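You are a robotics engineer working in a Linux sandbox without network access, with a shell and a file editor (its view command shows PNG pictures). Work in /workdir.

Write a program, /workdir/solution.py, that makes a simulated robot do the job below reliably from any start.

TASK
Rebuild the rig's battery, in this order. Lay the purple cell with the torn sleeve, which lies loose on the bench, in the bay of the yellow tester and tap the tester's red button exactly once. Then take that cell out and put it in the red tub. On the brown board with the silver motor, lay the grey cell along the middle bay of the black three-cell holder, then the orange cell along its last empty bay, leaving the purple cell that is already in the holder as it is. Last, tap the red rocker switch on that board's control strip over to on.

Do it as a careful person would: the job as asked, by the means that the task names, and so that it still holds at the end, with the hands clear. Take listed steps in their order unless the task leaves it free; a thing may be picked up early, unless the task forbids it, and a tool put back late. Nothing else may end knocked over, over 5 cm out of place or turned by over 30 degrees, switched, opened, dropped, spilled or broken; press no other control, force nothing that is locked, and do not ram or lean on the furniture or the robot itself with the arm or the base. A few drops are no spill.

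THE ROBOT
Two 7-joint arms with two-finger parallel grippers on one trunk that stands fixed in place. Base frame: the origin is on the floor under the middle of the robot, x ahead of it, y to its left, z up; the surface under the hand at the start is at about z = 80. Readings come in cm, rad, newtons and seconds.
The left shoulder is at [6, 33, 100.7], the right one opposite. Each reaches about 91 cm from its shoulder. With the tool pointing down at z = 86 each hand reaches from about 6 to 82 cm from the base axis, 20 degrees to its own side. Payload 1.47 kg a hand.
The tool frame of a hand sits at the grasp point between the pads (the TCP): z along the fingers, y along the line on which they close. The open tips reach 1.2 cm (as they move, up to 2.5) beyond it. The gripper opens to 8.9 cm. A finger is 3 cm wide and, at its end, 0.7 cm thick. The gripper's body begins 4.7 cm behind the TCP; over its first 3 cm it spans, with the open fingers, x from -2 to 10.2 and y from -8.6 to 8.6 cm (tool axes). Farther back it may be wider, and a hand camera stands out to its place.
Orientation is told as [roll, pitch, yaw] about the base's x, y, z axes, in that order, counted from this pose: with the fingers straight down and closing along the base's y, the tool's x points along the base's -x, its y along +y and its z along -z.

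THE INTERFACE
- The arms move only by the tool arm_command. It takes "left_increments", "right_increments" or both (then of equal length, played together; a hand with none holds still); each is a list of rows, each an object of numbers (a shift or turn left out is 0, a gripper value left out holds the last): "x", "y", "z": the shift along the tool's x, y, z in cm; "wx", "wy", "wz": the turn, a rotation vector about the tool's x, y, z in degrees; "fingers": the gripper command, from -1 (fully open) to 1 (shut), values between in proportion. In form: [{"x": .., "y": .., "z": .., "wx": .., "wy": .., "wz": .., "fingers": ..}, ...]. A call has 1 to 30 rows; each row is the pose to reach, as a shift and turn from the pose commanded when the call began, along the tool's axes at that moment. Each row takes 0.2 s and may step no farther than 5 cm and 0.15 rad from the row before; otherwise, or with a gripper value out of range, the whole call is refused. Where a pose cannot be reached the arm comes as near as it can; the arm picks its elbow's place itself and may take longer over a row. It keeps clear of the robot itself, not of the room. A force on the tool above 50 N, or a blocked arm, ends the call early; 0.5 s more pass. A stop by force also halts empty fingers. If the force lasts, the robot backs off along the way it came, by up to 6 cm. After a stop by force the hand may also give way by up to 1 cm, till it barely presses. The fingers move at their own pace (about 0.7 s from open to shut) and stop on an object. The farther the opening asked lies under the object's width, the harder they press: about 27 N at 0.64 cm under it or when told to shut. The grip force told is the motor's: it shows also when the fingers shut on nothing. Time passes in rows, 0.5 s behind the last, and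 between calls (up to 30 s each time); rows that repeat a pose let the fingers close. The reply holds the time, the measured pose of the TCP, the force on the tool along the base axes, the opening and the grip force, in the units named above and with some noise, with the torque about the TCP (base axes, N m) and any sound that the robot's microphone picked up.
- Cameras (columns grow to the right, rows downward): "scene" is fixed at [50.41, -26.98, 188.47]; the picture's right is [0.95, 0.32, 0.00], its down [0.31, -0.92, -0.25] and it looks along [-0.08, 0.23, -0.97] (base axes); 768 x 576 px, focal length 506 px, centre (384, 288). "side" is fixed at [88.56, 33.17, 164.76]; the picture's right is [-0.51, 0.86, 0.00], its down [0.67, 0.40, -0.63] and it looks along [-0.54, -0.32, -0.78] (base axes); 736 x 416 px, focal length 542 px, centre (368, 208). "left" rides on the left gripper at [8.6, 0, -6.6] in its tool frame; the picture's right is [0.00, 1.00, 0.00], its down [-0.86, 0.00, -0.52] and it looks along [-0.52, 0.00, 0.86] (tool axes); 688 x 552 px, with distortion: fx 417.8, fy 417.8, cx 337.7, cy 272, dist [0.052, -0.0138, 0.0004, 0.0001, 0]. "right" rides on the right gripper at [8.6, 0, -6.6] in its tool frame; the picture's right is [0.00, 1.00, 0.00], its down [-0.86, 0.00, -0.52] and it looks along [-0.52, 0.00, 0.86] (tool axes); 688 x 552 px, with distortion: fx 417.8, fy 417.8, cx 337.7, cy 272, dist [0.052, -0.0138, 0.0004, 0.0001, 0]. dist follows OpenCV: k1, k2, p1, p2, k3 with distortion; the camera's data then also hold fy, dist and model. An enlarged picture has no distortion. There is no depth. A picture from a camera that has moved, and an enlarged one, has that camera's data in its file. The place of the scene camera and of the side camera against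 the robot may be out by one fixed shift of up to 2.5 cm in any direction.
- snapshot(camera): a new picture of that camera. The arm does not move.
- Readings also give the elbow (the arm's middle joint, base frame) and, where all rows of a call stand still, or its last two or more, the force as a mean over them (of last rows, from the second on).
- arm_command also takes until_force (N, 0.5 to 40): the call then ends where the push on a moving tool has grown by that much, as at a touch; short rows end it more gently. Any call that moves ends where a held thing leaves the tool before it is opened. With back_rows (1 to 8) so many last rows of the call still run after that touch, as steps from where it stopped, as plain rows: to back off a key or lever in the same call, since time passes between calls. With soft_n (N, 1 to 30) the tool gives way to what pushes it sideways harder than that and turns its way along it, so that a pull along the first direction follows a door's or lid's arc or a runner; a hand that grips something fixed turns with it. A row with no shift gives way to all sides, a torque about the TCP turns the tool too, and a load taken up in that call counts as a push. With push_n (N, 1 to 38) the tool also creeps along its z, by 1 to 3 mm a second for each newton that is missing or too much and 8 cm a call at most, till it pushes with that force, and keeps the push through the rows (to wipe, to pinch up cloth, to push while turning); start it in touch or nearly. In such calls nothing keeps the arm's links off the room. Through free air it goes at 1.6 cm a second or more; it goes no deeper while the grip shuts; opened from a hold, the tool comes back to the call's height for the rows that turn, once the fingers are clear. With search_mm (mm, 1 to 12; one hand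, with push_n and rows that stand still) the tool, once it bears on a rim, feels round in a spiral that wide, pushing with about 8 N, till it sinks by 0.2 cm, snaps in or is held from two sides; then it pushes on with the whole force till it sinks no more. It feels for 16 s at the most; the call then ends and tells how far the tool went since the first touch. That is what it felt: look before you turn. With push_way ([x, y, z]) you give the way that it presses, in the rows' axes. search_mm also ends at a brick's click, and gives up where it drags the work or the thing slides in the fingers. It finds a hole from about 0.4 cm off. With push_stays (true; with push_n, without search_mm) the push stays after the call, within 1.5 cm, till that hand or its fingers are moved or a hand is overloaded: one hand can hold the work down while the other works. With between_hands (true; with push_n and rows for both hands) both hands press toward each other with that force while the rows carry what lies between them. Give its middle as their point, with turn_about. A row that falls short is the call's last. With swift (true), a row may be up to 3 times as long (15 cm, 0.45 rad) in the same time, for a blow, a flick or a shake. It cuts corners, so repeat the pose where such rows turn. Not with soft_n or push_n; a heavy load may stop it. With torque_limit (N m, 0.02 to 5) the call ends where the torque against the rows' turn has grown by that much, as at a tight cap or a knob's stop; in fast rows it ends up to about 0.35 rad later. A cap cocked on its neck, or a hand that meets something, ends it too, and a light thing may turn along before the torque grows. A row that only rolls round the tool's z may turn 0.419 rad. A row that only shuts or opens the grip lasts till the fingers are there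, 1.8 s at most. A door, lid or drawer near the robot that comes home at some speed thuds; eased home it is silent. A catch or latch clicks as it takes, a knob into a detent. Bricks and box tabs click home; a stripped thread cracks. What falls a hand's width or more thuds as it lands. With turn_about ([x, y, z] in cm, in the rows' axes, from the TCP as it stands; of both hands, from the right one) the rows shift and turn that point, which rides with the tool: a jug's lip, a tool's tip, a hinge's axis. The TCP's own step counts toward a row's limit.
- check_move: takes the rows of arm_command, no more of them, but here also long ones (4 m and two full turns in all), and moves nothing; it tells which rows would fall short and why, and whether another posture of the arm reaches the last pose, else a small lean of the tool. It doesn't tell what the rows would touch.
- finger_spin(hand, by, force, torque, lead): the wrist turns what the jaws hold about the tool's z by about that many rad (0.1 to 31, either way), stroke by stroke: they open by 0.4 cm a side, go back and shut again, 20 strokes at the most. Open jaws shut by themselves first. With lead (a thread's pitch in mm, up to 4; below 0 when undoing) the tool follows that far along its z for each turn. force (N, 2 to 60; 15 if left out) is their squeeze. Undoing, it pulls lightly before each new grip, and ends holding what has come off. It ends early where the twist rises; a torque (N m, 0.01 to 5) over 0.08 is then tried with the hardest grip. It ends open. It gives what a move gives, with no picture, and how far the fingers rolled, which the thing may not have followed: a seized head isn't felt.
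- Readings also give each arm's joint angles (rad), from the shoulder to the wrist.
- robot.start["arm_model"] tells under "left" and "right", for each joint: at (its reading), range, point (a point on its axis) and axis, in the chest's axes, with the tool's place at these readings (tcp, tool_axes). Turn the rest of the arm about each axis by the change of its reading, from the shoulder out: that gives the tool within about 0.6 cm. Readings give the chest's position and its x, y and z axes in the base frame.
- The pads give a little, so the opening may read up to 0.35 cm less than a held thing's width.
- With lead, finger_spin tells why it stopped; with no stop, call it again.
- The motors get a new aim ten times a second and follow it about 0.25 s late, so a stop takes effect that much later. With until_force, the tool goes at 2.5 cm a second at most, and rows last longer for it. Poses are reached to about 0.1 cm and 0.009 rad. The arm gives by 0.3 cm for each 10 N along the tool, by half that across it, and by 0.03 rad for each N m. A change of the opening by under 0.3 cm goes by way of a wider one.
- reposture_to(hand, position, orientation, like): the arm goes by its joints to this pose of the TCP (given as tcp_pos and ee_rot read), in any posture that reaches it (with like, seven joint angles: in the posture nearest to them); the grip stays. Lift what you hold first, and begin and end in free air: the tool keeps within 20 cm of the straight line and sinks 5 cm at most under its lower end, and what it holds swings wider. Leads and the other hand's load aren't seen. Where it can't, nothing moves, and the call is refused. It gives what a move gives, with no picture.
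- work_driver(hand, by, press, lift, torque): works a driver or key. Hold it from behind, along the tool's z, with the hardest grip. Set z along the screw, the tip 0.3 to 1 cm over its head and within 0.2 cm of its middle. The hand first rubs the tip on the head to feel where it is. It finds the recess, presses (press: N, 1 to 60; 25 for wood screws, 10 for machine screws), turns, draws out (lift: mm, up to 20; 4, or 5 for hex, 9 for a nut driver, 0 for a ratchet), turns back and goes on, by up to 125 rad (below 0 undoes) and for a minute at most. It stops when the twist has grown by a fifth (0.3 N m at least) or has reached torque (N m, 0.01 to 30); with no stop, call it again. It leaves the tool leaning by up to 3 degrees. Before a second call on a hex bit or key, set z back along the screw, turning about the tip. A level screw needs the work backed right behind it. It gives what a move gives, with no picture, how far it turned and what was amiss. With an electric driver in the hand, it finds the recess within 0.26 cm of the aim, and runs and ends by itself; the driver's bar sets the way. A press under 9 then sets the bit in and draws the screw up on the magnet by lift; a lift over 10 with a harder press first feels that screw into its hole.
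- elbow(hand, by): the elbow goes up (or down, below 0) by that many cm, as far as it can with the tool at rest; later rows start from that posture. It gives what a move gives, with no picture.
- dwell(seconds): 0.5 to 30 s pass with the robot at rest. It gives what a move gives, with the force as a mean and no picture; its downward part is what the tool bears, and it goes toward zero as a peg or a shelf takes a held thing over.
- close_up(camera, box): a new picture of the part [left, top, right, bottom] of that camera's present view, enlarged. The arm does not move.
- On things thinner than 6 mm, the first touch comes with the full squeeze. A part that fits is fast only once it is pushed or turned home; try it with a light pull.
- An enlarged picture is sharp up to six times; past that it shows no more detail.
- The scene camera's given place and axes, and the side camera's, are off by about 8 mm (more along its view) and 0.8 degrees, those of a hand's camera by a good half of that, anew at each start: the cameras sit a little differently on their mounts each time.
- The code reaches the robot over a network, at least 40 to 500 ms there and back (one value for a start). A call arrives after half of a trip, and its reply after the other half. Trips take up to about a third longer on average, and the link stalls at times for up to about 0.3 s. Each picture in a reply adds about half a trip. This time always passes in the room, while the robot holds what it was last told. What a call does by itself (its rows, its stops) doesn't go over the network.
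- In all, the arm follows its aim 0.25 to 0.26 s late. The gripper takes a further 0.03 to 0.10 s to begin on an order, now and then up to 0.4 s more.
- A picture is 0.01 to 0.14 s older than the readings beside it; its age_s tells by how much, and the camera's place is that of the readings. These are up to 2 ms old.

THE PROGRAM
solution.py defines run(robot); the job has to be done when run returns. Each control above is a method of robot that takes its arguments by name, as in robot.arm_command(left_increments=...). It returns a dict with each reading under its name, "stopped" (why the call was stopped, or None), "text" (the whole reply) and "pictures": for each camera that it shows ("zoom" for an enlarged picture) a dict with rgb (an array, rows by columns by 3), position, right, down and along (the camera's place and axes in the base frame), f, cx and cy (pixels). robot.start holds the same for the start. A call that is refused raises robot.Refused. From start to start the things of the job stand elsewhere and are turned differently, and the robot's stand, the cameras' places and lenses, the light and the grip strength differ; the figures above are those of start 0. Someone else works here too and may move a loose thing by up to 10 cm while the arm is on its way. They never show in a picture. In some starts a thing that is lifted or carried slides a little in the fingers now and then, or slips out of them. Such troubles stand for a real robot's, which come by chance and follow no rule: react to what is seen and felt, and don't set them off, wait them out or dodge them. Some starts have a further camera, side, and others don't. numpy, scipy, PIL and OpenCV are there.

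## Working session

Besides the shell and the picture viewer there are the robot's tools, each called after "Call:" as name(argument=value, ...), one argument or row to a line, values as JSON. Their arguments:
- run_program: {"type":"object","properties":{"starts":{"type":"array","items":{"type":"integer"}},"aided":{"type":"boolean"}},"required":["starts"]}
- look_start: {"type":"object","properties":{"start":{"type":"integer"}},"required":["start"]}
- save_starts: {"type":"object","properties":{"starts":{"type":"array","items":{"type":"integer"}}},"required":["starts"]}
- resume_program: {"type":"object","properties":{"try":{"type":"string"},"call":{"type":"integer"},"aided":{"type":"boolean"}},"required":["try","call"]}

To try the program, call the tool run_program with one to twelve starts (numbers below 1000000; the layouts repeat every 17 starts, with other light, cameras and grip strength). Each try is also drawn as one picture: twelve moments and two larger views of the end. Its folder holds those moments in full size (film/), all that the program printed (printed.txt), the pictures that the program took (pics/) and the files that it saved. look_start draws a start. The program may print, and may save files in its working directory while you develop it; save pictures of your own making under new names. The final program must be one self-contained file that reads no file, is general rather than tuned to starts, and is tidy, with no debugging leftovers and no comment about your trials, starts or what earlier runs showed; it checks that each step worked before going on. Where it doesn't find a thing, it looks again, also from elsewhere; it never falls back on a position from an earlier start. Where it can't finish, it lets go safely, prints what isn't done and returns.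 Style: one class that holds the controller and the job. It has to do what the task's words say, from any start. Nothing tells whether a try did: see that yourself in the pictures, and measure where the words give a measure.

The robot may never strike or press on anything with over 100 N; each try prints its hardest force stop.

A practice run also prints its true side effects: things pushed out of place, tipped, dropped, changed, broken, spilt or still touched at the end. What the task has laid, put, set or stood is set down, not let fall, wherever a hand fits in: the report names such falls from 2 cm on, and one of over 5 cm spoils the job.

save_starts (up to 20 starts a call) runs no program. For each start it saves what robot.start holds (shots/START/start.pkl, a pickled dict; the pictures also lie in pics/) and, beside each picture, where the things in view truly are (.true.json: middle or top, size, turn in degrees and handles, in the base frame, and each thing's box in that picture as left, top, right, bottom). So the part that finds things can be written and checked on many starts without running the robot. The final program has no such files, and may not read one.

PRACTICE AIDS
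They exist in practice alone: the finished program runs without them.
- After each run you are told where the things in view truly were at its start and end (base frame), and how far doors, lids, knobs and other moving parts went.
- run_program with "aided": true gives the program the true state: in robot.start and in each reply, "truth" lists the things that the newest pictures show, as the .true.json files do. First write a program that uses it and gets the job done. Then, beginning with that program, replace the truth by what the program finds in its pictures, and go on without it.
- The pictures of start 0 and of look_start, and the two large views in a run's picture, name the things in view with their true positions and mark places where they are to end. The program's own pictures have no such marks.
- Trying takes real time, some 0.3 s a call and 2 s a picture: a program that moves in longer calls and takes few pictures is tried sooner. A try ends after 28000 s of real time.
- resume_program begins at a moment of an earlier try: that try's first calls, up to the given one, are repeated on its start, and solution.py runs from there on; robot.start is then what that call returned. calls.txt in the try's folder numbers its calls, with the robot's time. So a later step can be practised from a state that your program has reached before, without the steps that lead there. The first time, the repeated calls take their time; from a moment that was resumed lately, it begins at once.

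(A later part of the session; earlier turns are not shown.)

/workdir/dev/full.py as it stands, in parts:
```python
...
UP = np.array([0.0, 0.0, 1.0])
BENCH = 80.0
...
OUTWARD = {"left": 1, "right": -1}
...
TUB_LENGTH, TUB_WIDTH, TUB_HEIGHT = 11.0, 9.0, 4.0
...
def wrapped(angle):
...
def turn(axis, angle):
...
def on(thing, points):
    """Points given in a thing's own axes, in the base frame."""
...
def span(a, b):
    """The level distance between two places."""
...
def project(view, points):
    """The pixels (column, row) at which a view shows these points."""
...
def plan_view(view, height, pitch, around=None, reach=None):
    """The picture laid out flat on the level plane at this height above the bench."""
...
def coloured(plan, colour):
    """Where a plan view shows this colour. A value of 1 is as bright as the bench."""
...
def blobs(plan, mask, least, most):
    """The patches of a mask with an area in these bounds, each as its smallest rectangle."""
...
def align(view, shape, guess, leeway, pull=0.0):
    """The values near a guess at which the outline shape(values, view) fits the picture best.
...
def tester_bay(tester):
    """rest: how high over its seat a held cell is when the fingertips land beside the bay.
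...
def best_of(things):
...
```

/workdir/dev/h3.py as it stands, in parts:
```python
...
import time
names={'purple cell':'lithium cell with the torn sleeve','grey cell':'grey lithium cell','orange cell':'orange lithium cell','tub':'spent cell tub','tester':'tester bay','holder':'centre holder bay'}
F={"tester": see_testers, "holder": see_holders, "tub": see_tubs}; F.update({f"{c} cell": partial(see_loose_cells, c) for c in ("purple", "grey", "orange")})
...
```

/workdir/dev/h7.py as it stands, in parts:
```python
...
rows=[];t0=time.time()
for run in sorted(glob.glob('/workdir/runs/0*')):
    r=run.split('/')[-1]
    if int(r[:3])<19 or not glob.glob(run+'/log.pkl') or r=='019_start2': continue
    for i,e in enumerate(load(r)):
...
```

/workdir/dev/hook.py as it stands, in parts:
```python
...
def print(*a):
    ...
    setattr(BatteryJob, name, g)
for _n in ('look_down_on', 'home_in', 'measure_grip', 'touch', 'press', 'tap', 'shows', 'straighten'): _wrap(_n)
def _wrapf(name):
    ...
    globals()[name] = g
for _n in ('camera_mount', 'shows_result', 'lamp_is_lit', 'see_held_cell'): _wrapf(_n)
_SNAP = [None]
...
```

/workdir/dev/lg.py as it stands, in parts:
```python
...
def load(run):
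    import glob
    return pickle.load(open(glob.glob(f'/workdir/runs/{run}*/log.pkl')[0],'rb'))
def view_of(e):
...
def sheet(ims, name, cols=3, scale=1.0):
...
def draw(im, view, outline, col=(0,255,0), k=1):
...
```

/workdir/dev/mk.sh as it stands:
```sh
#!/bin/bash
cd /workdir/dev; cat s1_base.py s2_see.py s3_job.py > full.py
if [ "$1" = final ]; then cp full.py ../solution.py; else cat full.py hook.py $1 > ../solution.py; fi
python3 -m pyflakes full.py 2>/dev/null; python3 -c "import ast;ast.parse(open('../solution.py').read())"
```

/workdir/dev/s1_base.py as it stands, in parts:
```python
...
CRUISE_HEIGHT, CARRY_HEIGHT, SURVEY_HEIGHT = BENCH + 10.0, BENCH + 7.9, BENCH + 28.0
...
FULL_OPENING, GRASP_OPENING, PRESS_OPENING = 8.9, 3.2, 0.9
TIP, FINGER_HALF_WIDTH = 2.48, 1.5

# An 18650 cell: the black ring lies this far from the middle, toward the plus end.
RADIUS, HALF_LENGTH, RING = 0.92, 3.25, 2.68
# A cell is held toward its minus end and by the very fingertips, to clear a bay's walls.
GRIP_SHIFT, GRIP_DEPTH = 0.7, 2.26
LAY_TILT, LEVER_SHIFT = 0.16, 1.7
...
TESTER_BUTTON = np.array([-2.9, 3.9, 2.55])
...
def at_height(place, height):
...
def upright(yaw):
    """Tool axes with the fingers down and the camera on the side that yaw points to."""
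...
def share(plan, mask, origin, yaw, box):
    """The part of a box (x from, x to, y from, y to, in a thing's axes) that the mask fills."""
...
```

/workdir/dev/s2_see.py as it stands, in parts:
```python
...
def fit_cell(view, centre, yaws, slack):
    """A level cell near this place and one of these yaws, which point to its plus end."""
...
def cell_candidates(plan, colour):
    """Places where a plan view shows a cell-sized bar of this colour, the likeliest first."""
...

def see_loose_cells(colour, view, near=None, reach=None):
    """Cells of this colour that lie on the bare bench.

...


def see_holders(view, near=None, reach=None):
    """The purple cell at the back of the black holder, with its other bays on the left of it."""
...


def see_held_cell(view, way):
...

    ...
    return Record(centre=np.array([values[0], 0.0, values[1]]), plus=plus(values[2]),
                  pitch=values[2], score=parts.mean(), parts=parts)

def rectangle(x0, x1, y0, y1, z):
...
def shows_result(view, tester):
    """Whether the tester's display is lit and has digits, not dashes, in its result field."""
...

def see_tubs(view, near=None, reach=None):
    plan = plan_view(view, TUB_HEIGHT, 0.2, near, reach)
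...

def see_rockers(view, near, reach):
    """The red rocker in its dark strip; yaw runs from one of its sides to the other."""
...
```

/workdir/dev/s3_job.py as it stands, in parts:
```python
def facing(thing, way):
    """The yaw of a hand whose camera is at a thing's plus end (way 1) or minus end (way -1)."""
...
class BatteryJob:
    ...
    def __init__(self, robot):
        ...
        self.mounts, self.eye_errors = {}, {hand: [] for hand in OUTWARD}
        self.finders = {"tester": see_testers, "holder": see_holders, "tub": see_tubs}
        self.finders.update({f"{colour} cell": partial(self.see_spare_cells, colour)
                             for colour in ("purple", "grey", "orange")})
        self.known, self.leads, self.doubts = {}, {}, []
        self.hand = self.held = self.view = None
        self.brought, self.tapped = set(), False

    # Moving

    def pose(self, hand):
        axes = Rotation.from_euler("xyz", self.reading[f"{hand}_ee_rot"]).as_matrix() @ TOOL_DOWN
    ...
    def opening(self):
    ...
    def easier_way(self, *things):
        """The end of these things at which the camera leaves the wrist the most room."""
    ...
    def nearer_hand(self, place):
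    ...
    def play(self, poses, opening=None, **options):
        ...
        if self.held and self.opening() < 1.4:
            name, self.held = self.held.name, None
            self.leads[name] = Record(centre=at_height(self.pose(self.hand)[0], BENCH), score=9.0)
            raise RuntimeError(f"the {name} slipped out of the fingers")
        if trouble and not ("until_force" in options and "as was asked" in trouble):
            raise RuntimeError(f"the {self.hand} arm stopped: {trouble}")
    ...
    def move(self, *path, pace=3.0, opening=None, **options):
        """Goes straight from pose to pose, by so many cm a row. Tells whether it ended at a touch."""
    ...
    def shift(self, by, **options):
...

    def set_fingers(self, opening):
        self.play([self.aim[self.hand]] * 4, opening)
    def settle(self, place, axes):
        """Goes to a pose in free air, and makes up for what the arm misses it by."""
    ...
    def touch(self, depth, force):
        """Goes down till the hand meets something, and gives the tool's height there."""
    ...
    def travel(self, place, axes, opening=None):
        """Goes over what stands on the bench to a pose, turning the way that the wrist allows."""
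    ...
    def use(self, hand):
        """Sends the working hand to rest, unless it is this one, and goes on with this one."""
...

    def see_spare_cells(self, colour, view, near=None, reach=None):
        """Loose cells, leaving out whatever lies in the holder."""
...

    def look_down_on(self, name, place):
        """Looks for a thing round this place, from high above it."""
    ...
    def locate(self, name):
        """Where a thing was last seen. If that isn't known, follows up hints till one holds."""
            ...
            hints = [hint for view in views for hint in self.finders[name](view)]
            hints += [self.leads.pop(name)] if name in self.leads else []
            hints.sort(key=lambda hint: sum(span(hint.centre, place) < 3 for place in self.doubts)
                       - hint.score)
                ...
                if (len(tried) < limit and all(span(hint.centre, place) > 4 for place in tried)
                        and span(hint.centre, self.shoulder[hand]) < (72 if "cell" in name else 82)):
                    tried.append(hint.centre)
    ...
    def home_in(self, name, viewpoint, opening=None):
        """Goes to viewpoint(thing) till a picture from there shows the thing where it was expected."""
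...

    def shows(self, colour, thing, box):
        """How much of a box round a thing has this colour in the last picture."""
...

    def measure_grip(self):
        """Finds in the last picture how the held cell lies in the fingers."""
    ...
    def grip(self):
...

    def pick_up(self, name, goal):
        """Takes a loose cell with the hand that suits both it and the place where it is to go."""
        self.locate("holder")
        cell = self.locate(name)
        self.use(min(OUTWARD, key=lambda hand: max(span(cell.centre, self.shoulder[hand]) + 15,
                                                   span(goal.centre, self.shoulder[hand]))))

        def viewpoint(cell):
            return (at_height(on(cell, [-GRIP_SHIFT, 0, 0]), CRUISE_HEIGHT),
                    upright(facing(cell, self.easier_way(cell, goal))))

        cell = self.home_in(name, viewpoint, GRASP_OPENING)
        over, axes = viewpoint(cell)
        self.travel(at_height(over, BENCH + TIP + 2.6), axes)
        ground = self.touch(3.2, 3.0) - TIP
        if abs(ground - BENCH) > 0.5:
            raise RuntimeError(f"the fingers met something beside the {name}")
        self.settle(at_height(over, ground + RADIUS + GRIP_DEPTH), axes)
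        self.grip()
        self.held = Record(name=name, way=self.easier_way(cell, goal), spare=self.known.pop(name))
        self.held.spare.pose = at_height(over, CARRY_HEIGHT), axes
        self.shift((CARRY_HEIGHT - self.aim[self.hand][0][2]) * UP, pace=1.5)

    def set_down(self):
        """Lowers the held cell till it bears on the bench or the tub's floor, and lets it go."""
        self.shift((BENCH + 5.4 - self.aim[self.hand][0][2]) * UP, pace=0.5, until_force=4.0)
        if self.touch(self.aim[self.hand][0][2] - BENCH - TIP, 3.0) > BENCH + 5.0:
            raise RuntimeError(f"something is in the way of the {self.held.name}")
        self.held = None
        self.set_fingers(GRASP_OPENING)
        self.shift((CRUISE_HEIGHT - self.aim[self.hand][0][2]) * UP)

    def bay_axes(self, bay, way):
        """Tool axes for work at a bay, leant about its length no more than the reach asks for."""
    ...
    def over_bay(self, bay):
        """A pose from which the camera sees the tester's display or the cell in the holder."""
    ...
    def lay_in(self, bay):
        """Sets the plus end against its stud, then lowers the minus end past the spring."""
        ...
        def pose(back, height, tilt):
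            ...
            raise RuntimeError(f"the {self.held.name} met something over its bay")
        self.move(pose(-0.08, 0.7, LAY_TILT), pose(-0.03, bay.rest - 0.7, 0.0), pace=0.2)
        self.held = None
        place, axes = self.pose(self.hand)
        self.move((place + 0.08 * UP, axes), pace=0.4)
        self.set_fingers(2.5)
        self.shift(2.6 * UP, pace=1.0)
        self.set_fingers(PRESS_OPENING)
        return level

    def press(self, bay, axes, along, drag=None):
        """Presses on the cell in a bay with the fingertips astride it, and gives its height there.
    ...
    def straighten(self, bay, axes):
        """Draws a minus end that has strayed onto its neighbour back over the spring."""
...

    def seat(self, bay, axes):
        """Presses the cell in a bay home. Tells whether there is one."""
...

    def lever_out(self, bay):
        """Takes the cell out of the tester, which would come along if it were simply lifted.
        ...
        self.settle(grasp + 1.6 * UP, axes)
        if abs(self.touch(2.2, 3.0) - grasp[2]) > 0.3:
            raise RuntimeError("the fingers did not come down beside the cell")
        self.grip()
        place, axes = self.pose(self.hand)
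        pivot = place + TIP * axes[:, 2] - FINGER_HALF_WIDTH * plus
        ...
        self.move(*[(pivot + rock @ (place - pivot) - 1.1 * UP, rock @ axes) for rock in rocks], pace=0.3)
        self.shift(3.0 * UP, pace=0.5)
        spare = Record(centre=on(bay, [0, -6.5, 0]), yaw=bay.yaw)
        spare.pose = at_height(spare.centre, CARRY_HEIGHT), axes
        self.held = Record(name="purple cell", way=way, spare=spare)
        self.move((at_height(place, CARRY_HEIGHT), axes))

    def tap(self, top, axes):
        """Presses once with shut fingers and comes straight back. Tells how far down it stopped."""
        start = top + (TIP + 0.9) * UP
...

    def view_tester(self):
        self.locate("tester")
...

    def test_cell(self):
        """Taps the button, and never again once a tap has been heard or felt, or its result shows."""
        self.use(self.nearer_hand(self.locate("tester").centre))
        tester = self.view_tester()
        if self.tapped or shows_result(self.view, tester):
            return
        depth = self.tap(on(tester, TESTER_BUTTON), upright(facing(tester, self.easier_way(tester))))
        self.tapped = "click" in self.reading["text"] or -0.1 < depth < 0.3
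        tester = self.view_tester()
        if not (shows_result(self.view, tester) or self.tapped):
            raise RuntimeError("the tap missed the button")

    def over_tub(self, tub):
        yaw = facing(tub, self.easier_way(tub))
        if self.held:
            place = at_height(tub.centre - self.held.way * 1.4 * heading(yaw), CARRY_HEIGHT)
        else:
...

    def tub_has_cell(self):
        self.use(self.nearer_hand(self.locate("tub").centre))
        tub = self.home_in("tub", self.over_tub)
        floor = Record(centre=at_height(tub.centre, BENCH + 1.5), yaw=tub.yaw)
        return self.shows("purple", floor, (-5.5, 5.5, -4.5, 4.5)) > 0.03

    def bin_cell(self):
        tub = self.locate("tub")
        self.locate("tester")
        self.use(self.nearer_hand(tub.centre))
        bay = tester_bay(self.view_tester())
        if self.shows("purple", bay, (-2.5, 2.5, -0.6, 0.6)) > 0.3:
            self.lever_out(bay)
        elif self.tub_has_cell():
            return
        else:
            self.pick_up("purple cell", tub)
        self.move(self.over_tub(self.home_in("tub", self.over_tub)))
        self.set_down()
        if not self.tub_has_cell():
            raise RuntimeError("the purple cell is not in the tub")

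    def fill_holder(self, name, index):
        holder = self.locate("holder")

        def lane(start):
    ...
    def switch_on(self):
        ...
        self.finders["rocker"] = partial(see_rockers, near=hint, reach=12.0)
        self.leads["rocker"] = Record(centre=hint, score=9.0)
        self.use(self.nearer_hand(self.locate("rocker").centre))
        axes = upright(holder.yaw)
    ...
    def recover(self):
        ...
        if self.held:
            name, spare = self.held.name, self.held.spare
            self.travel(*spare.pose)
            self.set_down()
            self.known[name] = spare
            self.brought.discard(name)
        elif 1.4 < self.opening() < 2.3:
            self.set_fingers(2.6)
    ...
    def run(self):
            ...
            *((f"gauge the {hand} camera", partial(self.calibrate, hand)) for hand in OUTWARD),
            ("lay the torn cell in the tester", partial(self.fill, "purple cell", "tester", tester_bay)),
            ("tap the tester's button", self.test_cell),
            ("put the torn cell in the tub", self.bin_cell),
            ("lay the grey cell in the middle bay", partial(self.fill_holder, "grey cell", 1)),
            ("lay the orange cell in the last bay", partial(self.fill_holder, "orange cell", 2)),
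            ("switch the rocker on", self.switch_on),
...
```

View /workdir/dev/o.png

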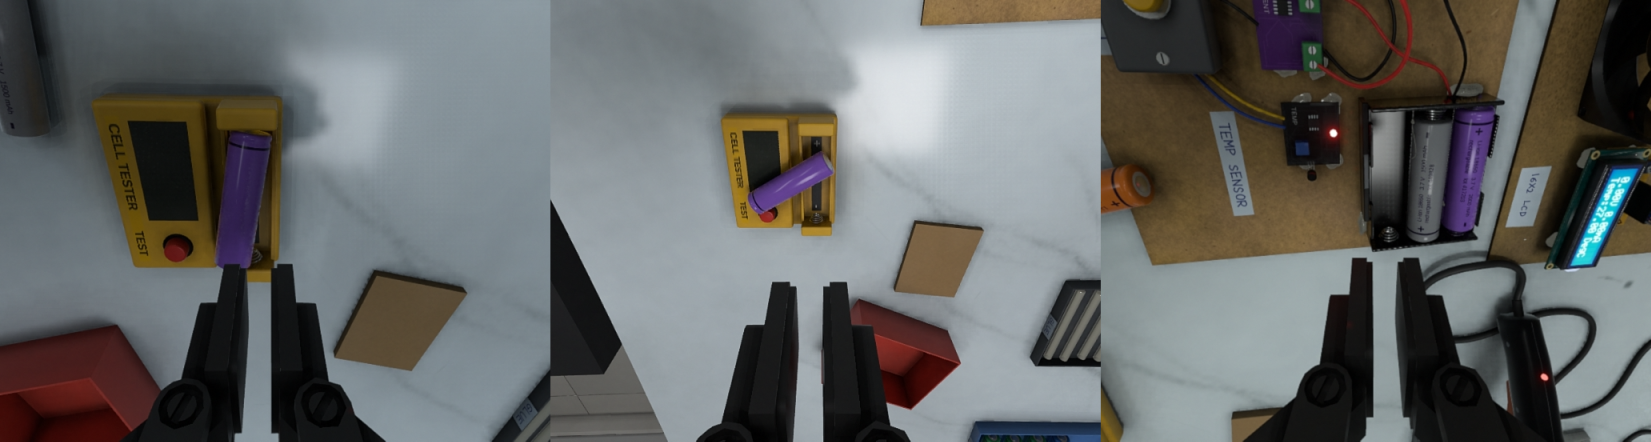

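```bash
cd /workdir/dev && python3 - <<'E'
s=open('s2_see.py').read()
old=s[s.index('def see_tubs'):s.index('def see_rockers')]
new='''def tub_outline(values, view):
    """The tub against the bench: the foot of each wall that faces the camera, else its rim."""
    tub = Record(centre=np.array([*values[:2], BENCH]), yaw=values[2])
    outline = []
    for side in rectangle(-TUB_LENGTH / 2, TUB_LENGTH / 2, -TUB_WIDTH / 2, TUB_WIDTH / 2, 0.0):
        foot = on(tub, side)
        faces = (view.eye - foot.mean(0)) @ (foot.mean(0) - tub.centre) > 0
        outline.append((foot if faces else foot + TUB_HEIGHT * UP, "edge"))
    return outline


def see_tubs(view, near=None, reach=None):
    plan = plan_view(view, TUB_HEIGHT, 0.2, near, reach)
    red = ndimage.binary_closing(coloured(plan, "red"), iterations=2)
    for blob in blobs(plan, red, 35, 200):
        misfit = abs(blob.length - TUB_LENGTH) + abs(blob.width - TUB_WIDTH)
        if blob.length > TUB_WIDTH - 0.5 and blob.width > TUB_WIDTH - 2.0 and misfit < 8:
            fits = [align(view, tub_outline, [*blob.centre[:2], blob.yaw + quarter], [1.6, 1.6, 0.15])
                    for quarter in (0.0, np.pi / 2)]
            values, parts = max(fits, key=lambda fit: fit[1].mean())
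            yield Record(centre=np.array([*values[:2], BENCH]), yaw=values[2],
                         score=1 + parts.mean() - misfit / 16)


'''
s=s.replace(old,new)
open('s2_see.py','w').write(s)
E
./mk.sh; cat > h8.py <<'E'
from lg import *
import glob,time
rows=[];ims=[]
for run in sorted(glob.glob('/workdir/runs/0*')):
    r=run.split('/')[-1]
    if int(r[:3])<19 or not glob.glob(run+'/log.pkl') or r=='019_start2': continue
    for i,e in enumerate(load(r)):
        t=e['truth'].get('spent cell tub')
        if not t or e['camera'] not in OUTWARD or e['mount'] is None or e['pose'][0][2]>101 or span(t['centre'],e['pose'][0])>5: continue
        v=view_of(e)
        c=best_of(see_tubs(v,np.array(t['centre']),14))
        if c is None: print(r,i,'NONE'); continue
        d=(c.centre-t['centre'])@turn(UP,np.radians(t['yaw'])); dy=np.degrees(wrapped(2*(c.yaw-np.radians(t['yaw'])))/2)
        rows.append((round(e['pose'][0][2]/6),d[0],d[1],dy,c.score))
        bad=abs(d[:2]).max()>0.3 or abs(dy)>2.5
        if bad: print(r,i,round(e['pose'][0][2]),d,round(dy,1),c.score)
        if bad and len(ims)<6 or (r=='024_start0' and i in(28,29)):
            im=e['pic']['rgb'].copy(); draw(im,v,tub_outline([*t['centre'][:2],np.radians(t['yaw'])],v),(0,0,255)); draw(im,v,tub_outline([*c.centre[:2],c.yaw],v)); ims.append(im)
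R=np.array(rows); print(t)
for k in np.unique(R[:,0]): print(k,(R[:,0]==k).sum(),R[R[:,0]==k].mean(0),R[R[:,0]==k].std(0),R[R[:,0]==k].min(0))
sheet(ims[:6],'o.png',3,0.8)
E
python3 h8.py
```

```text
019_start3 24 88 [-0.62  0.01 -2.  ] -0.2 1.5442593941152685
019_start6 20 88 [ 0.35  0.02 -2.  ] 0.5 1.5532194751952846
020_start10 21 88 [ 0.53  0.03 -2.  ] 0.6 1.5406541812034058
020_start7 21 88 [ 0.62 -0.   -2.  ] 0.4 1.5426093817555477
020_start8 21 87 [-0.64 -0.01 -2.  ] -0.2 1.552647418458946
020_start9 21 88 [ 0.51  0.03 -2.  ] -0.2 1.5394199591495896
021_start13 21 88 [-0.63  0.01 -2.  ] -0.7 1.417408218944841
021_start14 21 88 [-0.38  0.01 -2.  ] -0.2 1.521279866971007
021_start14 22 93 [-0.93  0.01 -2.  ] -0.1 1.4707913349515627
021_start15 22 88 [ 0.42 -0.04 -2.  ] -0.1 1.549393548598558
021_start16 21 88 [ 0.57 -0.03 -2.  ] 0.9 1.5380679476991217
023_start40168 21 88 [-0.9  -0.04 -2.  ] -0.1 1.4742851629686942
023_start7 21 88 [ 0.58  0.02 -2.  ] 0.6 1.5254832702256473
{'name': 'spent cell tub', 'centre': [47.3, -55.2, 82.0], 'size': [11.0, 9.0, 4.0], 'yaw': 132.0, 'tilt': 0, 'foot_top_z': [80.0, 84.0]}
15.0 36 [15.   -0.02  0.01  0.01  1.56] [0.   0.37 0.03 0.37 0.05] [15.   -0.93 -0.05 -0.69  1.42]
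16.0 12 [16.   -0.    0.01  0.12  1.62] [0.   0.03 0.03 0.36 0.01] [16.   -0.06 -0.04 -0.43  1.61]
17.0 20 [17.    0.01  0.01  0.09  1.61] [0.   0.05 0.03 0.4  0.03] [17.   -0.08 -0.05 -0.57  1.54]
```

View /workdir/dev/o.png

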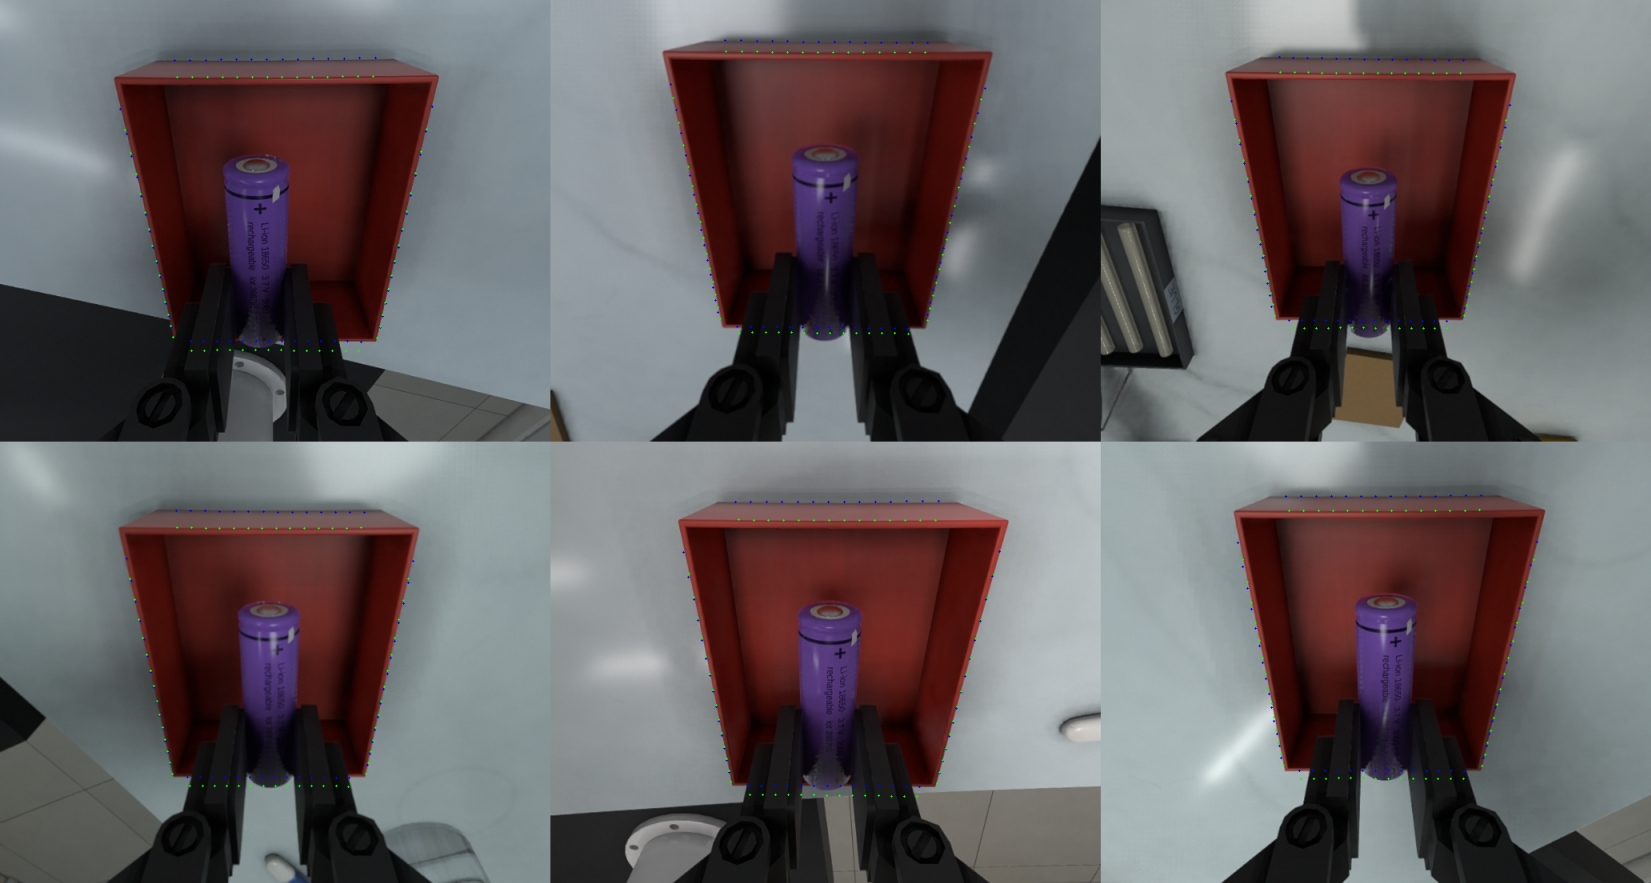

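```bash
cd /workdir/dev && python3 - <<'E'
s=open('s2_see.py').read()
s=s.replace('''    """The tub against the bench: the foot of each wall that faces the camera, else its rim."""''','''    """The tub's rim, and its edge against the bench: the foot of a wall that faces the camera."""''')
s=s.replace('''        foot = on(tub, side)
        faces = (view.eye - foot.mean(0)) @ (foot.mean(0) - tub.centre) > 0
        outline.append((foot if faces else foot + TUB_HEIGHT * UP, "edge"))
''','''        foot, rim = on(tub, side), on(tub, side + TUB_HEIGHT * UP)
        faces = (view.eye - foot.mean(0)) @ (foot.mean(0) - tub.centre) > 0
        outline += [(rim, "edge"), (foot if faces else rim, "edge")]
''')
open('s2_see.py','w').write(s)
E
./mk.sh; python3 h8.py; cat h3.py
```

```text
{'name': 'spent cell tub', 'centre': [47.3, -55.2, 82.0], 'size': [11.0, 9.0, 4.0], 'yaw': 132.0, 'tilt': 0, 'foot_top_z': [80.0, 84.0]}
15.0 36 [15.   -0.03  0.01  0.02  1.55] [0.   0.04 0.03 0.36 0.05] [15.   -0.17 -0.05 -0.69  1.41]
16.0 12 [16.   -0.01  0.01  0.17  1.61] [0.   0.04 0.03 0.36 0.01] [16.   -0.09 -0.03 -0.36  1.59]
17.0 20 [17.   -0.    0.    0.06  1.6 ] [0.   0.05 0.04 0.44 0.03] [17.   -0.1  -0.05 -0.87  1.55]
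# far views: every finder on the saved starts
from lg import *
from common import start, truth
import time
names={'purple cell':'lithium cell with the torn sleeve','grey cell':'grey lithium cell','orange cell':'orange lithium cell','tub':'spent cell tub','tester':'tester bay','holder':'centre holder bay'}
F={"tester": see_testers, "holder": see_holders, "tub": see_tubs}; F.update({f"{c} cell": partial(see_loose_cells, c) for c in ("purple", "grey", "orange")})
which=sys.argv[1].split(',')
for n in list(range(17))+list(range(101,118)):
    S=start(n); T=truth(n); V={c:make_view(p,bench_white(p)) for c,p in S['pictures'].items()}
    out=[]
    for k in which:
        t=T.get(names[k]); 
        if not t: out.append(k+' hidden'); continue
        c=np.array(t.get('centre',t.get('top')))
        H=sorted([(h.score,span(h.centre,c),cam[:2],h.centre) for cam,v in V.items() for h in F[k](v)],key=lambda x:-x[0])
        out.append(k[:6]+': '+' '.join(f"{cam}{'+' if d<5.5 else str(p[:2].round().astype(int))}{s:.1f}" for s,d,cam,p in H[:6]))
    print(n,' | '.join(out))
```

```bash
cd /workdir/dev && cp s3_job.py s3_job_v1.py && cp s2_see.py s2_see_v1.py && python3 - <<'E'
s=open('s2_see.py').read()
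old=s[s.index('def see_loose_cells'):s.index('def see_holders')]
new='''def see_loose_cells(colour, view, near=None, reach=None, fallen=False):
    """Cells of this colour that lie on the bare bench or, if one has fallen, on anything low.

    Shadows and clutter look much like a cell, so a doubtful one has to show its ring.
    """
    least_ring = 0.45 if fallen or (colour == "grey" and near is not None) else 0.0
    spread = (0.0,) if near is None else (-0.25, 0.0, 0.25)
    for height in (0.0, 0.7, 1.4, 2.1) if fallen else (0.0,):
        plan = plan_view(view, height + RADIUS, 0.16, near, reach)
        bench, sleeve = coloured(plan, "bench") | coloured(plan, "grey"), coloured(plan, colour)
        for bar in cell_candidates(plan, colour):
            flanks = [share(plan, bench, bar.centre, bar.yaw, (-4, 4, *side))
                      for side in ((1.5, 4.2), (-4.2, -1.5))]
            if fallen or max(flanks) > 0.75:
                yaws = [bar.yaw + flip + off for flip in (0, np.pi) for off in spread]
                cell = fit_cell(view, bar.centre, yaws, 0.8)
                filled = share(plan, sleeve, cell.centre, cell.yaw, CELL_BOX)
                if cell.outline > 0.27 and cell.ring >= least_ring and filled > 0.45:
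                    cell.score += filled if fallen else bar.fill + min(flanks)
                    yield cell


def lies_in(colour, view, bay):
    """Whether a cell of this colour lies along a bay, with its plus end the right way."""
    for height in (0.0, 0.7):
        plan = plan_view(view, bay.centre[2] + height - BENCH, 0.1, bay.centre, 5.0)
        cell = fit_cell(view, bay.centre + height * UP, (bay.yaw, bay.yaw + np.pi), 0.5)
        filled = share(plan, coloured(plan, colour), cell.centre, cell.yaw, CELL_BOX)
        if filled > 0.45 and cell.ring > 0.4 and np.cos(cell.yaw - bay.yaw) > 0:
            return True
    return False


'''
s=s.replace(old,new)
s=s.replace(", score=parts.mean(), parts=parts)",", score=parts.mean())")
open('s2_see.py','w').write(s)
s=open('s1_base.py').read()
s=s.replace('''RADIUS, HALF_LENGTH, RING = 0.92, 3.25, 2.68
''','''RADIUS, HALF_LENGTH, RING = 0.92, 3.25, 2.68
CELL_BOX = (-2.6, 2.6, -0.6, 0.6)
''')
open('s1_base.py','w').write(s)
E
./mk.sh; python3 h3.py tub | awk '{printf "%s; ", $0}' | cut -c1-2500; cat > h9.py <<'E'
# bays: filled or empty
from lg import *
import glob,time
NM={'purple':'lithium cell with the torn sleeve','grey':'grey lithium cell','orange':'orange lithium cell'}
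rows={}
for run in sorted(glob.glob('/workdir/runs/0*')):
    r=run.split('/')[-1]
    if int(r[:3])<20 or not glob.glob(run+'/log.pkl'): continue
    for i,e in enumerate(load(r)):
        if e['camera'] not in OUTWARD or e['mount'] is None or e['pose'][0][2]>91 or not e['truth']: continue
        for col,st,bay_of in (('purple','tester',tester_bay),('grey','holder',partial(holder_bay,1)),('orange','holder',partial(holder_bay,2))):
            if st not in e['known']: continue
            bay=bay_of(Record(centre=e['known'][st][0],yaw=e['known'][st][1]))
            if span(bay.stand,e['pose'][0])>3 or (e['held'] and e['held'][0].startswith(col)): continue
            t=e['truth'].get(NM[col]); there=bool(t and span(t['centre'],bay.centre)<0.8)
            v=view_of(e); out=[]
            for height in (0.0,0.7):
                plan = plan_view(v, bay.centre[2] + height - BENCH, 0.1, bay.centre, 5.0)
                cell = fit_cell(v, bay.centre + height * UP, (bay.yaw, bay.yaw + np.pi), 0.5)
                out+=[share(plan, coloured(plan, col), cell.centre, cell.yaw, CELL_BOX),cell.ring,cell.outline,np.cos(cell.yaw-bay.yaw)]
            rows.setdefault((col,there),[]).append(out)
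            if there!=lies_in(col,v,bay): print(r,i,col,there,np.array(out))
for k,R in rows.items(): R=np.array(R); print(k,len(R),'min',R.min(0),'max',R.max(0))
E
python3 h9.py
```

```text
0 tub: sc+1.8 si+1.5; 1 tub: sc+1.7 si+1.6 ri+1.3; 2 tub: si+1.7 sc+1.7 ri+0.9; 3 tub: sc+1.5 si+1.5 ri+1.5; 4 tub: sc+1.7 si+1.4 ri+1.4; 5 tub: si+1.7 sc+1.7 ri+1.6; 6 tub: sc+1.7 si+1.6 ri+1.2; 7 tub: sc+1.7 si+1.5; 8 tub: si+1.7 sc+1.6; 9 tub: si+1.7 sc+1.6; 10 tub: sc+1.7 si+1.6 ri+1.3; 11 tub: si+1.5 sc+1.5; 12 tub: sc+1.7 si+1.6 ri+1.5; 13 tub: sc+1.7 si+1.7 ri+1.4; 14 tub: sc+1.6 si+1.5 ri+1.4; 15 tub: si+1.7 sc+1.6 ri+1.3; 16 tub: sc+1.7 si+1.4; 101 tub: si+1.7 sc+1.6; 102 tub: sc+1.7 si+1.6; 103 tub: sc+1.7 si+1.6 ri+1.3; 104 tub: si+1.7 sc+1.6 ri+1.2; 105 tub: sc+1.6 si+1.5 ri+1.2; 106 tub: si+1.7 sc+1.6 ri+1.5; 107 tub: ri+1.6 sc+1.5 si+1.5; 108 tub: sc+1.7 si+1.5 ri+1.3; 109 tub: si+1.6 sc+1.4; 110 tub: sc+1.6 si+1.5; 111 tub: sc+1.7 si+1.5; 112 tub: si+1.6 sc+1.5 ri+1.4; 113 tub: si+1.6; 114 tub: sc+1.6 ri+1.6 si+1.3; 115 tub: sc+1.7 si+1.7 ri+1.5; 116 tub: si+1.6 sc+1.5 ri+1.4; 117 tub: sc+1.7 si+1.7 ri+1.4; 
020_start10 17 purple True [ 1.    0.74  0.53 -1.    1.    0.75  0.55 -1.  ]
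021_start13 17 purple True [ 1.    0.8   0.62 -1.    1.    0.79  0.59 -1.  ]
021_start13 18 purple True [ 1.    0.78  0.63 -1.    0.99  0.76  0.56 -1.  ]
021_start13 20 purple True [ 1.    0.79  0.63 -1.    0.99  0.8   0.54 -1.  ]
024_start13 21 purple True [ 1.    0.79  0.62 -1.    1.    0.76  0.59 -1.  ]
024_start3 22 purple True [ 0.43  0.57  0.3   1.    1.    0.08  0.6  -0.98]
('purple', True) 61 min [ 0.43  0.55  0.3  -1.    0.45  0.08  0.37 -1.  ] max [1.   0.81 0.69 1.   1.   0.8  0.63 1.  ]
('orange', False) 19 min [ 0.    0.07  0.35 -1.    0.    0.09  0.28 -1.  ] max [0.   0.39 0.69 1.   0.01 0.39 0.63 1.  ]
('grey', True) 16 min [ 0.97  0.51  0.52  1.    0.96  0.48  0.38 -1.  ] max [1.   0.88 0.74 1.   1.   0.85 0.58 1.  ]
('purple', False) 18 min [ 0.    0.27  0.38 -1.    0.    0.23  0.37 -1.  ] max [0.41 0.52 0.54 1.   0.38 0.48 0.57 1.  ]
('grey', False) 1 min [0.61 0.18 0.65 1.   0.58 0.17 0.62 1.  ] max [0.61 0.18 0.65 1.   0.58 0.17 0.62 1.  ]
```

```bash
cd /workdir/dev && cat > t6.py <<'E'
from lg import *
ims=[]
for r,i in (('020_start10',17),('021_start13',18),('021_start14',18),('020_start7',17)):
    e=load(r)[i]; v=view_of(e); bay=tester_bay(Record(centre=e['known']['tester'][0],yaw=e['known']['tester'][1]))
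    print(e['truth']['lithium cell with the torn sleeve'],[ (round(c.ring,2),round(c.outline,2),(c.centre-bay.centre)[:2]) for c in (fit_cell(v,bay.centre,(y,),0.5) for y in (bay.yaw,bay.yaw+np.pi))])
    p=project(v,bay.centre).astype(int)
    ims.append(cv2.resize(e['pic']['rgb'][max(0,p[1]-140):p[1]+140,max(0,p[0]-130):p[0]+130],None,fx=1.6,fy=1.6))
sheet(ims,'o.png',4)
E
python3 t6.py
```

```text
{'name': 'lithium cell with the torn sleeve', 'centre': [42.9, -11.8, 82.2], 'size': [6.5, 1.8, 1.8], 'yaw': 90.0, 'tilt': 3, 'foot_top_z': [81.3, 83.2]} [(np.float64(0.71), np.float64(0.55), array([-0.04, -0.04])), (np.float64(0.74), np.float64(0.53), array([-0.03, -0.62]))]
{'name': 'lithium cell with the torn sleeve', 'centre': [48.2, -11.8, 82.2], 'size': [6.5, 1.8, 1.8], 'yaw': 90.0, 'tilt': 4, 'foot_top_z': [81.2, 83.2]} [(np.float64(0.75), np.float64(0.61), array([0.14, 0.  ])), (np.float64(0.78), np.float64(0.63), array([ 0.14, -0.54]))]
{'name': 'lithium cell with the torn sleeve', 'centre': [48.0, -11.5, 82.2], 'size': [6.5, 1.8, 1.8], 'yaw': 92.0, 'tilt': 3, 'foot_top_z': [81.3, 83.2]} [(np.float64(0.66), np.float64(0.58), array([0.01, 0.01])), (np.float64(0.08), np.float64(0.6), array([ 0.02, -0.05]))]
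{'name': 'lithium cell with the torn sleeve', 'centre': [48.1, -11.7, 82.2], 'size': [6.5, 1.8, 1.8], 'yaw': 91.0, 'tilt': 4, 'foot_top_z': [81.2, 83.2]} [(np.float64(0.68), np.float64(0.53), array([0.11, 0.05])), (np.float64(0.71), np.float64(0.5), array([ 0.11, -0.57]))]
```

View /workdir/dev/o.png

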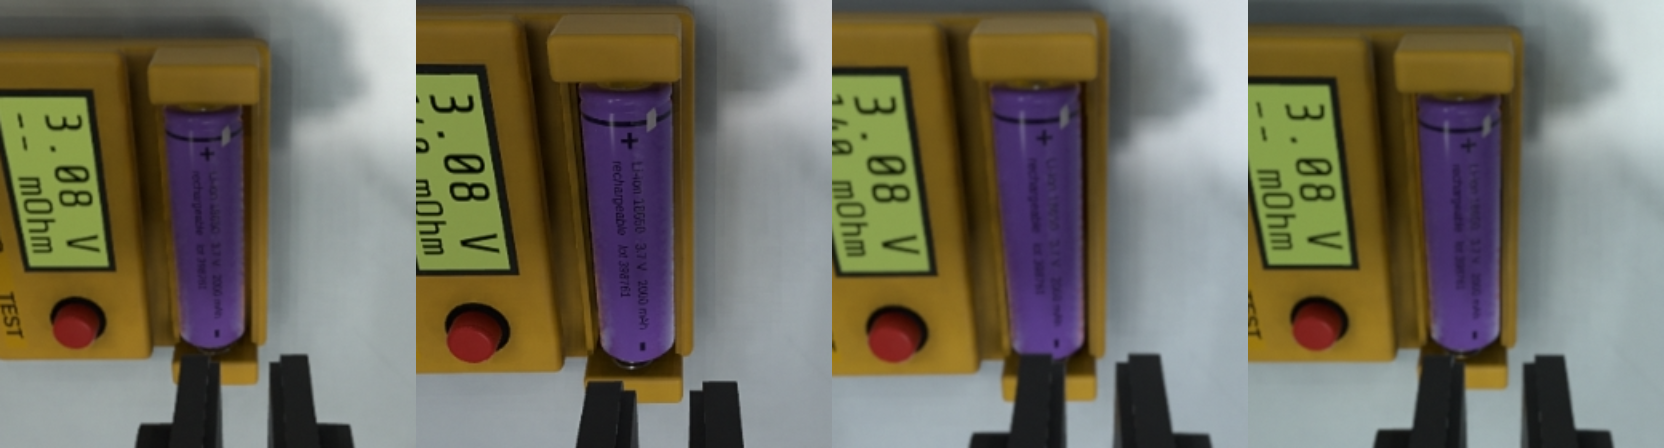

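```bash
cd /workdir/dev && python3 - <<'E'
s=open('s2_see.py').read()
old=s[s.index('def lies_in'):s.index('def see_holders')]
new='''def lies_in(colour, view, bay):
    """Whether a cell of this colour lies along a bay, on its lips or in its seat.

    The gloss of an empty bay looks grey, so the grey cell has to show its ring.
    """
    for centre in (bay.centre, bay.centre + 0.7 * UP):
        plan = plan_view(view, centre[2] - BENCH, 0.1, centre, 5.0)
        cell = fit_cell(view, centre, (bay.yaw,), 0.5)
        filled = share(plan, coloured(plan, colour), cell.centre, cell.yaw, CELL_BOX)
        if filled > 0.7 and (colour != "grey" or cell.ring > 0.4):
            return True
    return False


'''
s=s.replace(old,new)
open('s2_see.py','w').write(s)

s=open('s3_job.py').read()
def sub(a,b,cnt=1):
    global s
    assert s.count(a)>=1,a
    s=s.replace(a,b)
def between(a,b,new):
    global s
    i=s.index(a); j=s.index(b,i); s=s[:i]+new+s[j:]

between('        self.finders = {"tester"','    # Moving','''        self.finders = {"tester": see_testers, "holder": see_holders, "tub": see_tubs}
        self.finders.update({cell: partial(self.see_cells, cell) for cell in (TORN, GREY, ORANGE)})
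        # Where things were last seen, where they are likely to be, and where they were lost.
        self.known, self.leads, self.doubts = {}, {}, []
        # Places on the bench that a cell was taken from, and the cells let go in a bay.
        self.clearings, self.laid = [], set()
        self.hand = self.held = self.view = None
        self.tapped = False

''')
sub('''            name, self.held = self.held.name, None
            self.leads[name] = Record(centre=at_height(self.pose(self.hand)[0], BENCH), score=9.0)
            raise RuntimeError(f"the {name} slipped out of the fingers")
''','''            name, self.held = self.held.name, None
            self.expect(name, self.pose(self.hand)[0])
            raise RuntimeError(f"the {name} slipped out of the fingers")
''')
between('    def see_spare_cells','    def look_down_on','''    def expect(self, name, place):
        self.leads[name] = Record(centre=at_height(place, BENCH), score=9.0)

    def see_cells(self, name, view, near=None, reach=None):
        """Loose cells of this name's colour. The purple one in the holder is not among them."""
        fallen = name in self.leads and near is not None
        return [cell for cell in see_loose_cells(SLEEVES[name], view, near, reach, fallen)
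                if name != TORN or span(cell.centre, self.known["holder"].centre) > 8]

''')
sub('''            hints += [self.leads.pop(name)] if name in self.leads else []
''','''            hints += [self.leads[name]] if name in self.leads else []
''')
sub('''< (72 if "cell" in name else 82)):''','''< (72 if name in SLEEVES else 82)):''')
between('    def shows(self','    def measure_grip','')
between('    def pick_up','    def set_down','''    def pick_up(self, name, goal):
        """Takes a loose cell with the hand that suits both it and the place where it is to go.

        Tells whether it lay on the bench, so that the grip is good enough for a bay.
        """
        self.locate("holder")
        cell = self.locate(name)
        self.use(min(OUTWARD, key=lambda hand: max(span(cell.centre, self.shoulder[hand]) + 15,
                                                   span(goal.centre, self.shoulder[hand]))))

        def viewpoint(cell):
            return (at_height(on(cell, [-GRIP_SHIFT, 0, 0]), CRUISE_HEIGHT),
                    upright(facing(cell, self.easier_way(cell, goal))))

        cell = self.home_in(name, viewpoint, GRASP_OPENING)
        over, axes = viewpoint(cell)
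        grasp = at_height(over, cell.centre[2] + GRIP_DEPTH)
        raised = cell.centre[2] > BENCH + RADIUS + 0.1
        self.travel(grasp + 1.9 * UP, axes)
        if not self.move((grasp - 0.8 * raised * UP, axes), pace=0.3, until_force=3.0):
            self.settle(*self.aim[self.hand])
        elif self.pose(self.hand)[0][2] > grasp[2] + 0.8:
            raise RuntimeError(f"the fingers met something beside the {name}")
        self.grip()
        self.held = Record(name=name, way=self.easier_way(cell, goal))
        del self.known[name]
        if self.leads.pop(name, None) is None:
            self.clearings.append(cell)
        self.rise(CARRY_HEIGHT, pace=1.5)
        return not raised

''')
sub('''        self.shift((BENCH + 5.4 - self.aim[self.hand][0][2]) * UP, pace=0.5, until_force=4.0)
        if self.touch(self.aim[self.hand][0][2] - BENCH - TIP, 3.0) > BENCH + 5.0:
''','''        self.rise(BENCH + 5.4, pace=0.5, until_force=4.0)
        if self.touch(self.aim[self.hand][0][2] - BENCH - TIP + 0.1, 3.0) > BENCH + 5.0:
''')
sub('''        self.shift((CRUISE_HEIGHT - self.aim[self.hand][0][2]) * UP)

''','''        self.rise(CRUISE_HEIGHT)

    def put_aside(self):
        """Sets the held cell down where a cell has lain before."""
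        name = self.held.name
        spot = min(self.clearings, key=lambda spot: span(spot.centre, self.shoulder[self.hand]))
        self.travel(at_height(spot.centre, CARRY_HEIGHT),
                    upright(facing(spot, self.easier_way(spot))))
        self.set_down()
        self.known[name] = spot

''')
sub('''    def set_fingers(self''','''    def rise(self, height, **options):
        """Goes straight up or down to this height."""
        return self.shift((height - self.aim[self.hand][0][2]) * UP, **options)

    def set_fingers(self''')
sub('''        self.move(pose(-0.08, 0.7, LAY_TILT), pose(-0.03, bay.rest - 0.7, 0.0), pace=0.2)
        self.held = None
''','''        self.move(pose(-0.08, 0.7, LAY_TILT), pose(-0.03, bay.rest - 0.7, 0.0), pace=0.2)
        self.laid.add(self.held.name)
        self.held = None
''')
sub('''        self.shift(2.6 * UP, pace=1.0)
        self.set_fingers(PRESS_OPENING)
        return level
''','''        self.shift(2.6 * UP, pace=1.0)
''')
between('    def seat(self','    def lever_out','''    def seat(self, name, bay):
        """Presses the cell in a bay home."""
        axes = self.bay_axes(bay, self.easier_way(bay))
        for _ in range(3):
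            if self.press(bay, axes, 0.0) < 0.25:
                return
            if self.press(bay, axes, -1.5) > self.press(bay, axes, 1.5, drag=0.5) + 0.15:
                self.straighten(bay, axes)
                self.press(bay, axes, -1.5, drag=0.0)
        self.laid.remove(name)
        self.expect(name, bay.centre)
        raise RuntimeError(f"the {name} does not go home in its bay")

    def view_bay(self, station, bay_of):
        self.locate(station)
        return bay_of(self.home_in(station, lambda thing: self.over_bay(bay_of(thing)),
                                   None if self.held else PRESS_OPENING))

    def view_laid(self, name, station, bay_of):
        """Finds a bay anew, and makes sure that the cell let go in it lies there."""
        bay = self.view_bay(station, bay_of)
        if not lies_in(SLEEVES[name], self.view, bay):
            self.laid.remove(name)
            self.expect(name, bay.centre)
            raise RuntimeError(f"the {name} is not in its bay")
        return bay

    def fill(self, name, station, bay_of, lane=None):
        """Brings a loose cell to its seat in a bay of the tester or the holder."""
        bay = bay_of(self.locate(station))
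        if name in self.laid:
            self.use(self.nearer_hand(bay.centre))
        else:
            if not self.pick_up(name, bay):
                self.put_aside()
                self.pick_up(name, bay)
            for place in lane(self.aim[self.hand][0]) if lane else ():
                self.travel(at_height(place, CARRY_HEIGHT), self.aim[self.hand][1])
            self.lay_in(self.view_bay(station, bay_of))
        self.seat(name, self.view_laid(name, station, bay_of))
        self.view_laid(name, station, bay_of)

''')
sub('''        if abs(self.touch(2.2, 3.0) - grasp[2]) > 0.3:
            raise''','''        if abs(self.touch(2.2, 3.0) - grasp[2]) > 0.3:
            self.shift(2.6 * UP)
            self.seat(TORN, self.view_laid(TORN, "tester", tester_bay))
            raise''')
between('        self.shift(3.0 * UP, pace=0.5)','    def tap(','''        self.shift(3.0 * UP, pace=0.5)
        if self.opening() < 1.4:
            raise RuntimeError(f"the {TORN} did not come out of the tester")
        self.laid.remove(TORN)
        self.held = Record(name=TORN, way=way)
        self.move((at_height(place, CARRY_HEIGHT), axes))

''')
between('    def view_tester','    def over_tub','''    def test_cell(self):
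        """Taps the button, and never again once a tap has been heard or felt, or shows."""
        if self.hand is None:
            self.use(self.nearer_hand(self.locate("tester").centre))
        self.view_bay("tester", tester_bay)
        tester = self.known["tester"]
        if self.tapped or shows_result(self.view, tester):
            return
        axes = upright(facing(tester, self.easier_way(tester)))
        depth = self.tap(on(tester, TESTER_BUTTON), axes)
        self.tapped = "click" in self.reading["text"] or -0.1 < depth < 0.3
        self.view_bay("tester", tester_bay)
        if not (shows_result(self.view, self.known["tester"]) or self.tapped):
            raise RuntimeError("the tap missed the button")

''')
between('    def tub_has_cell','    def fill_holder','''    def tub_has_cell(self):
        self.use(self.nearer_hand(self.locate("tub").centre))
        tub = self.home_in("tub", self.over_tub)
        plan = plan_view(self.view, 1.5, 0.1, tub.centre, 8.0)
        purple = coloured(plan, "purple")
        return share(plan, purple, tub.centre, tub.yaw, (-5.5, 5.5, -4.5, 4.5)) > 0.03

    def bin_cell(self):
        tub = self.locate("tub")
        if TORN in self.laid:
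            self.locate("tester")
            self.use(self.nearer_hand(tub.centre))
            self.lever_out(self.view_laid(TORN, "tester", tester_bay))
        elif self.tub_has_cell():
            return
        else:
            self.pick_up(TORN, tub)
        self.move(self.over_tub(self.home_in("tub", self.over_tub)))
        self.set_down()
        if not self.tub_has_cell():
            self.expect(TORN, tub.centre)
            raise RuntimeError(f"the {TORN} is not in the tub")

''')
sub('''        self.leads["rocker"] = Record(centre=hint, score=9.0)
''','''        self.expect("rocker", hint)
''')
sub('''            name, spare = self.held.name, self.held.spare
            self.travel(*spare.pose)
            self.set_down()
            self.known[name] = spare
            self.brought.discard(name)
''','''            self.put_aside()
''')
sub('partial(self.fill, "purple cell", "tester", tester_bay)','partial(self.fill, TORN, "tester", tester_bay)')
sub('"grey cell", 1)','GREY, 1)'); sub('"orange cell", 2)','ORANGE, 2)')
open('s3_job.py','w').write(s)

s=open('s1_base.py').read()
sub('''# An 18650 cell:''','''TORN, GREY, ORANGE = "torn cell", "grey cell", "orange cell"
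SLEEVES = {TORN: "purple", GREY: "grey", ORANGE: "orange"}

# An 18650 cell:''')
open('s1_base.py','w').write(s)
s=open('hook.py').read()
sub("'tap', 'shows', ","'tap', 'put_aside', ")
sub("'lamp_is_lit', ","'lamp_is_lit', 'lies_in', ")
open('hook.py','w').write(s)
E
./mk.sh inj.py; grep -n "purple cell\|brought\|view_tester" s3_job.py; sed -i 's/ or (e\[.held.\] and e\[.held.\]\[0\].startswith(col))/ or (col!="grey" and e["held"] and e["held"][0].startswith(col))/; s/(bay.yaw, bay.yaw + np.pi)/(bay.yaw,)/' h9.py; python3 h9.py
```

```text
024_start3 22 purple True [0.43 0.57 0.3  1.   0.45 0.57 0.31 1.  ]
('purple', True) 61 min [0.43 0.55 0.3  0.99 0.45 0.57 0.31 0.98] max [1.   0.81 0.69 1.   1.   0.8  0.52 1.  ]
('grey', False) 17 min [0.   0.07 0.37 1.   0.   0.04 0.4  1.  ] max [0.61 0.45 0.65 1.   0.58 0.31 0.62 1.  ]
('orange', False) 19 min [0.   0.02 0.34 0.98 0.   0.05 0.35 0.99] max [0.   0.25 0.69 1.   0.01 0.25 0.61 1.  ]
('grey', True) 16 min [0.97 0.51 0.52 1.   0.96 0.48 0.38 1.  ] max [1.   0.88 0.74 1.   1.   0.85 0.58 1.  ]
('purple', False) 18 min [0.   0.03 0.38 1.   0.   0.05 0.42 1.  ] max [0.43 0.52 0.57 1.   0.41 0.48 0.58 1.  ]
```

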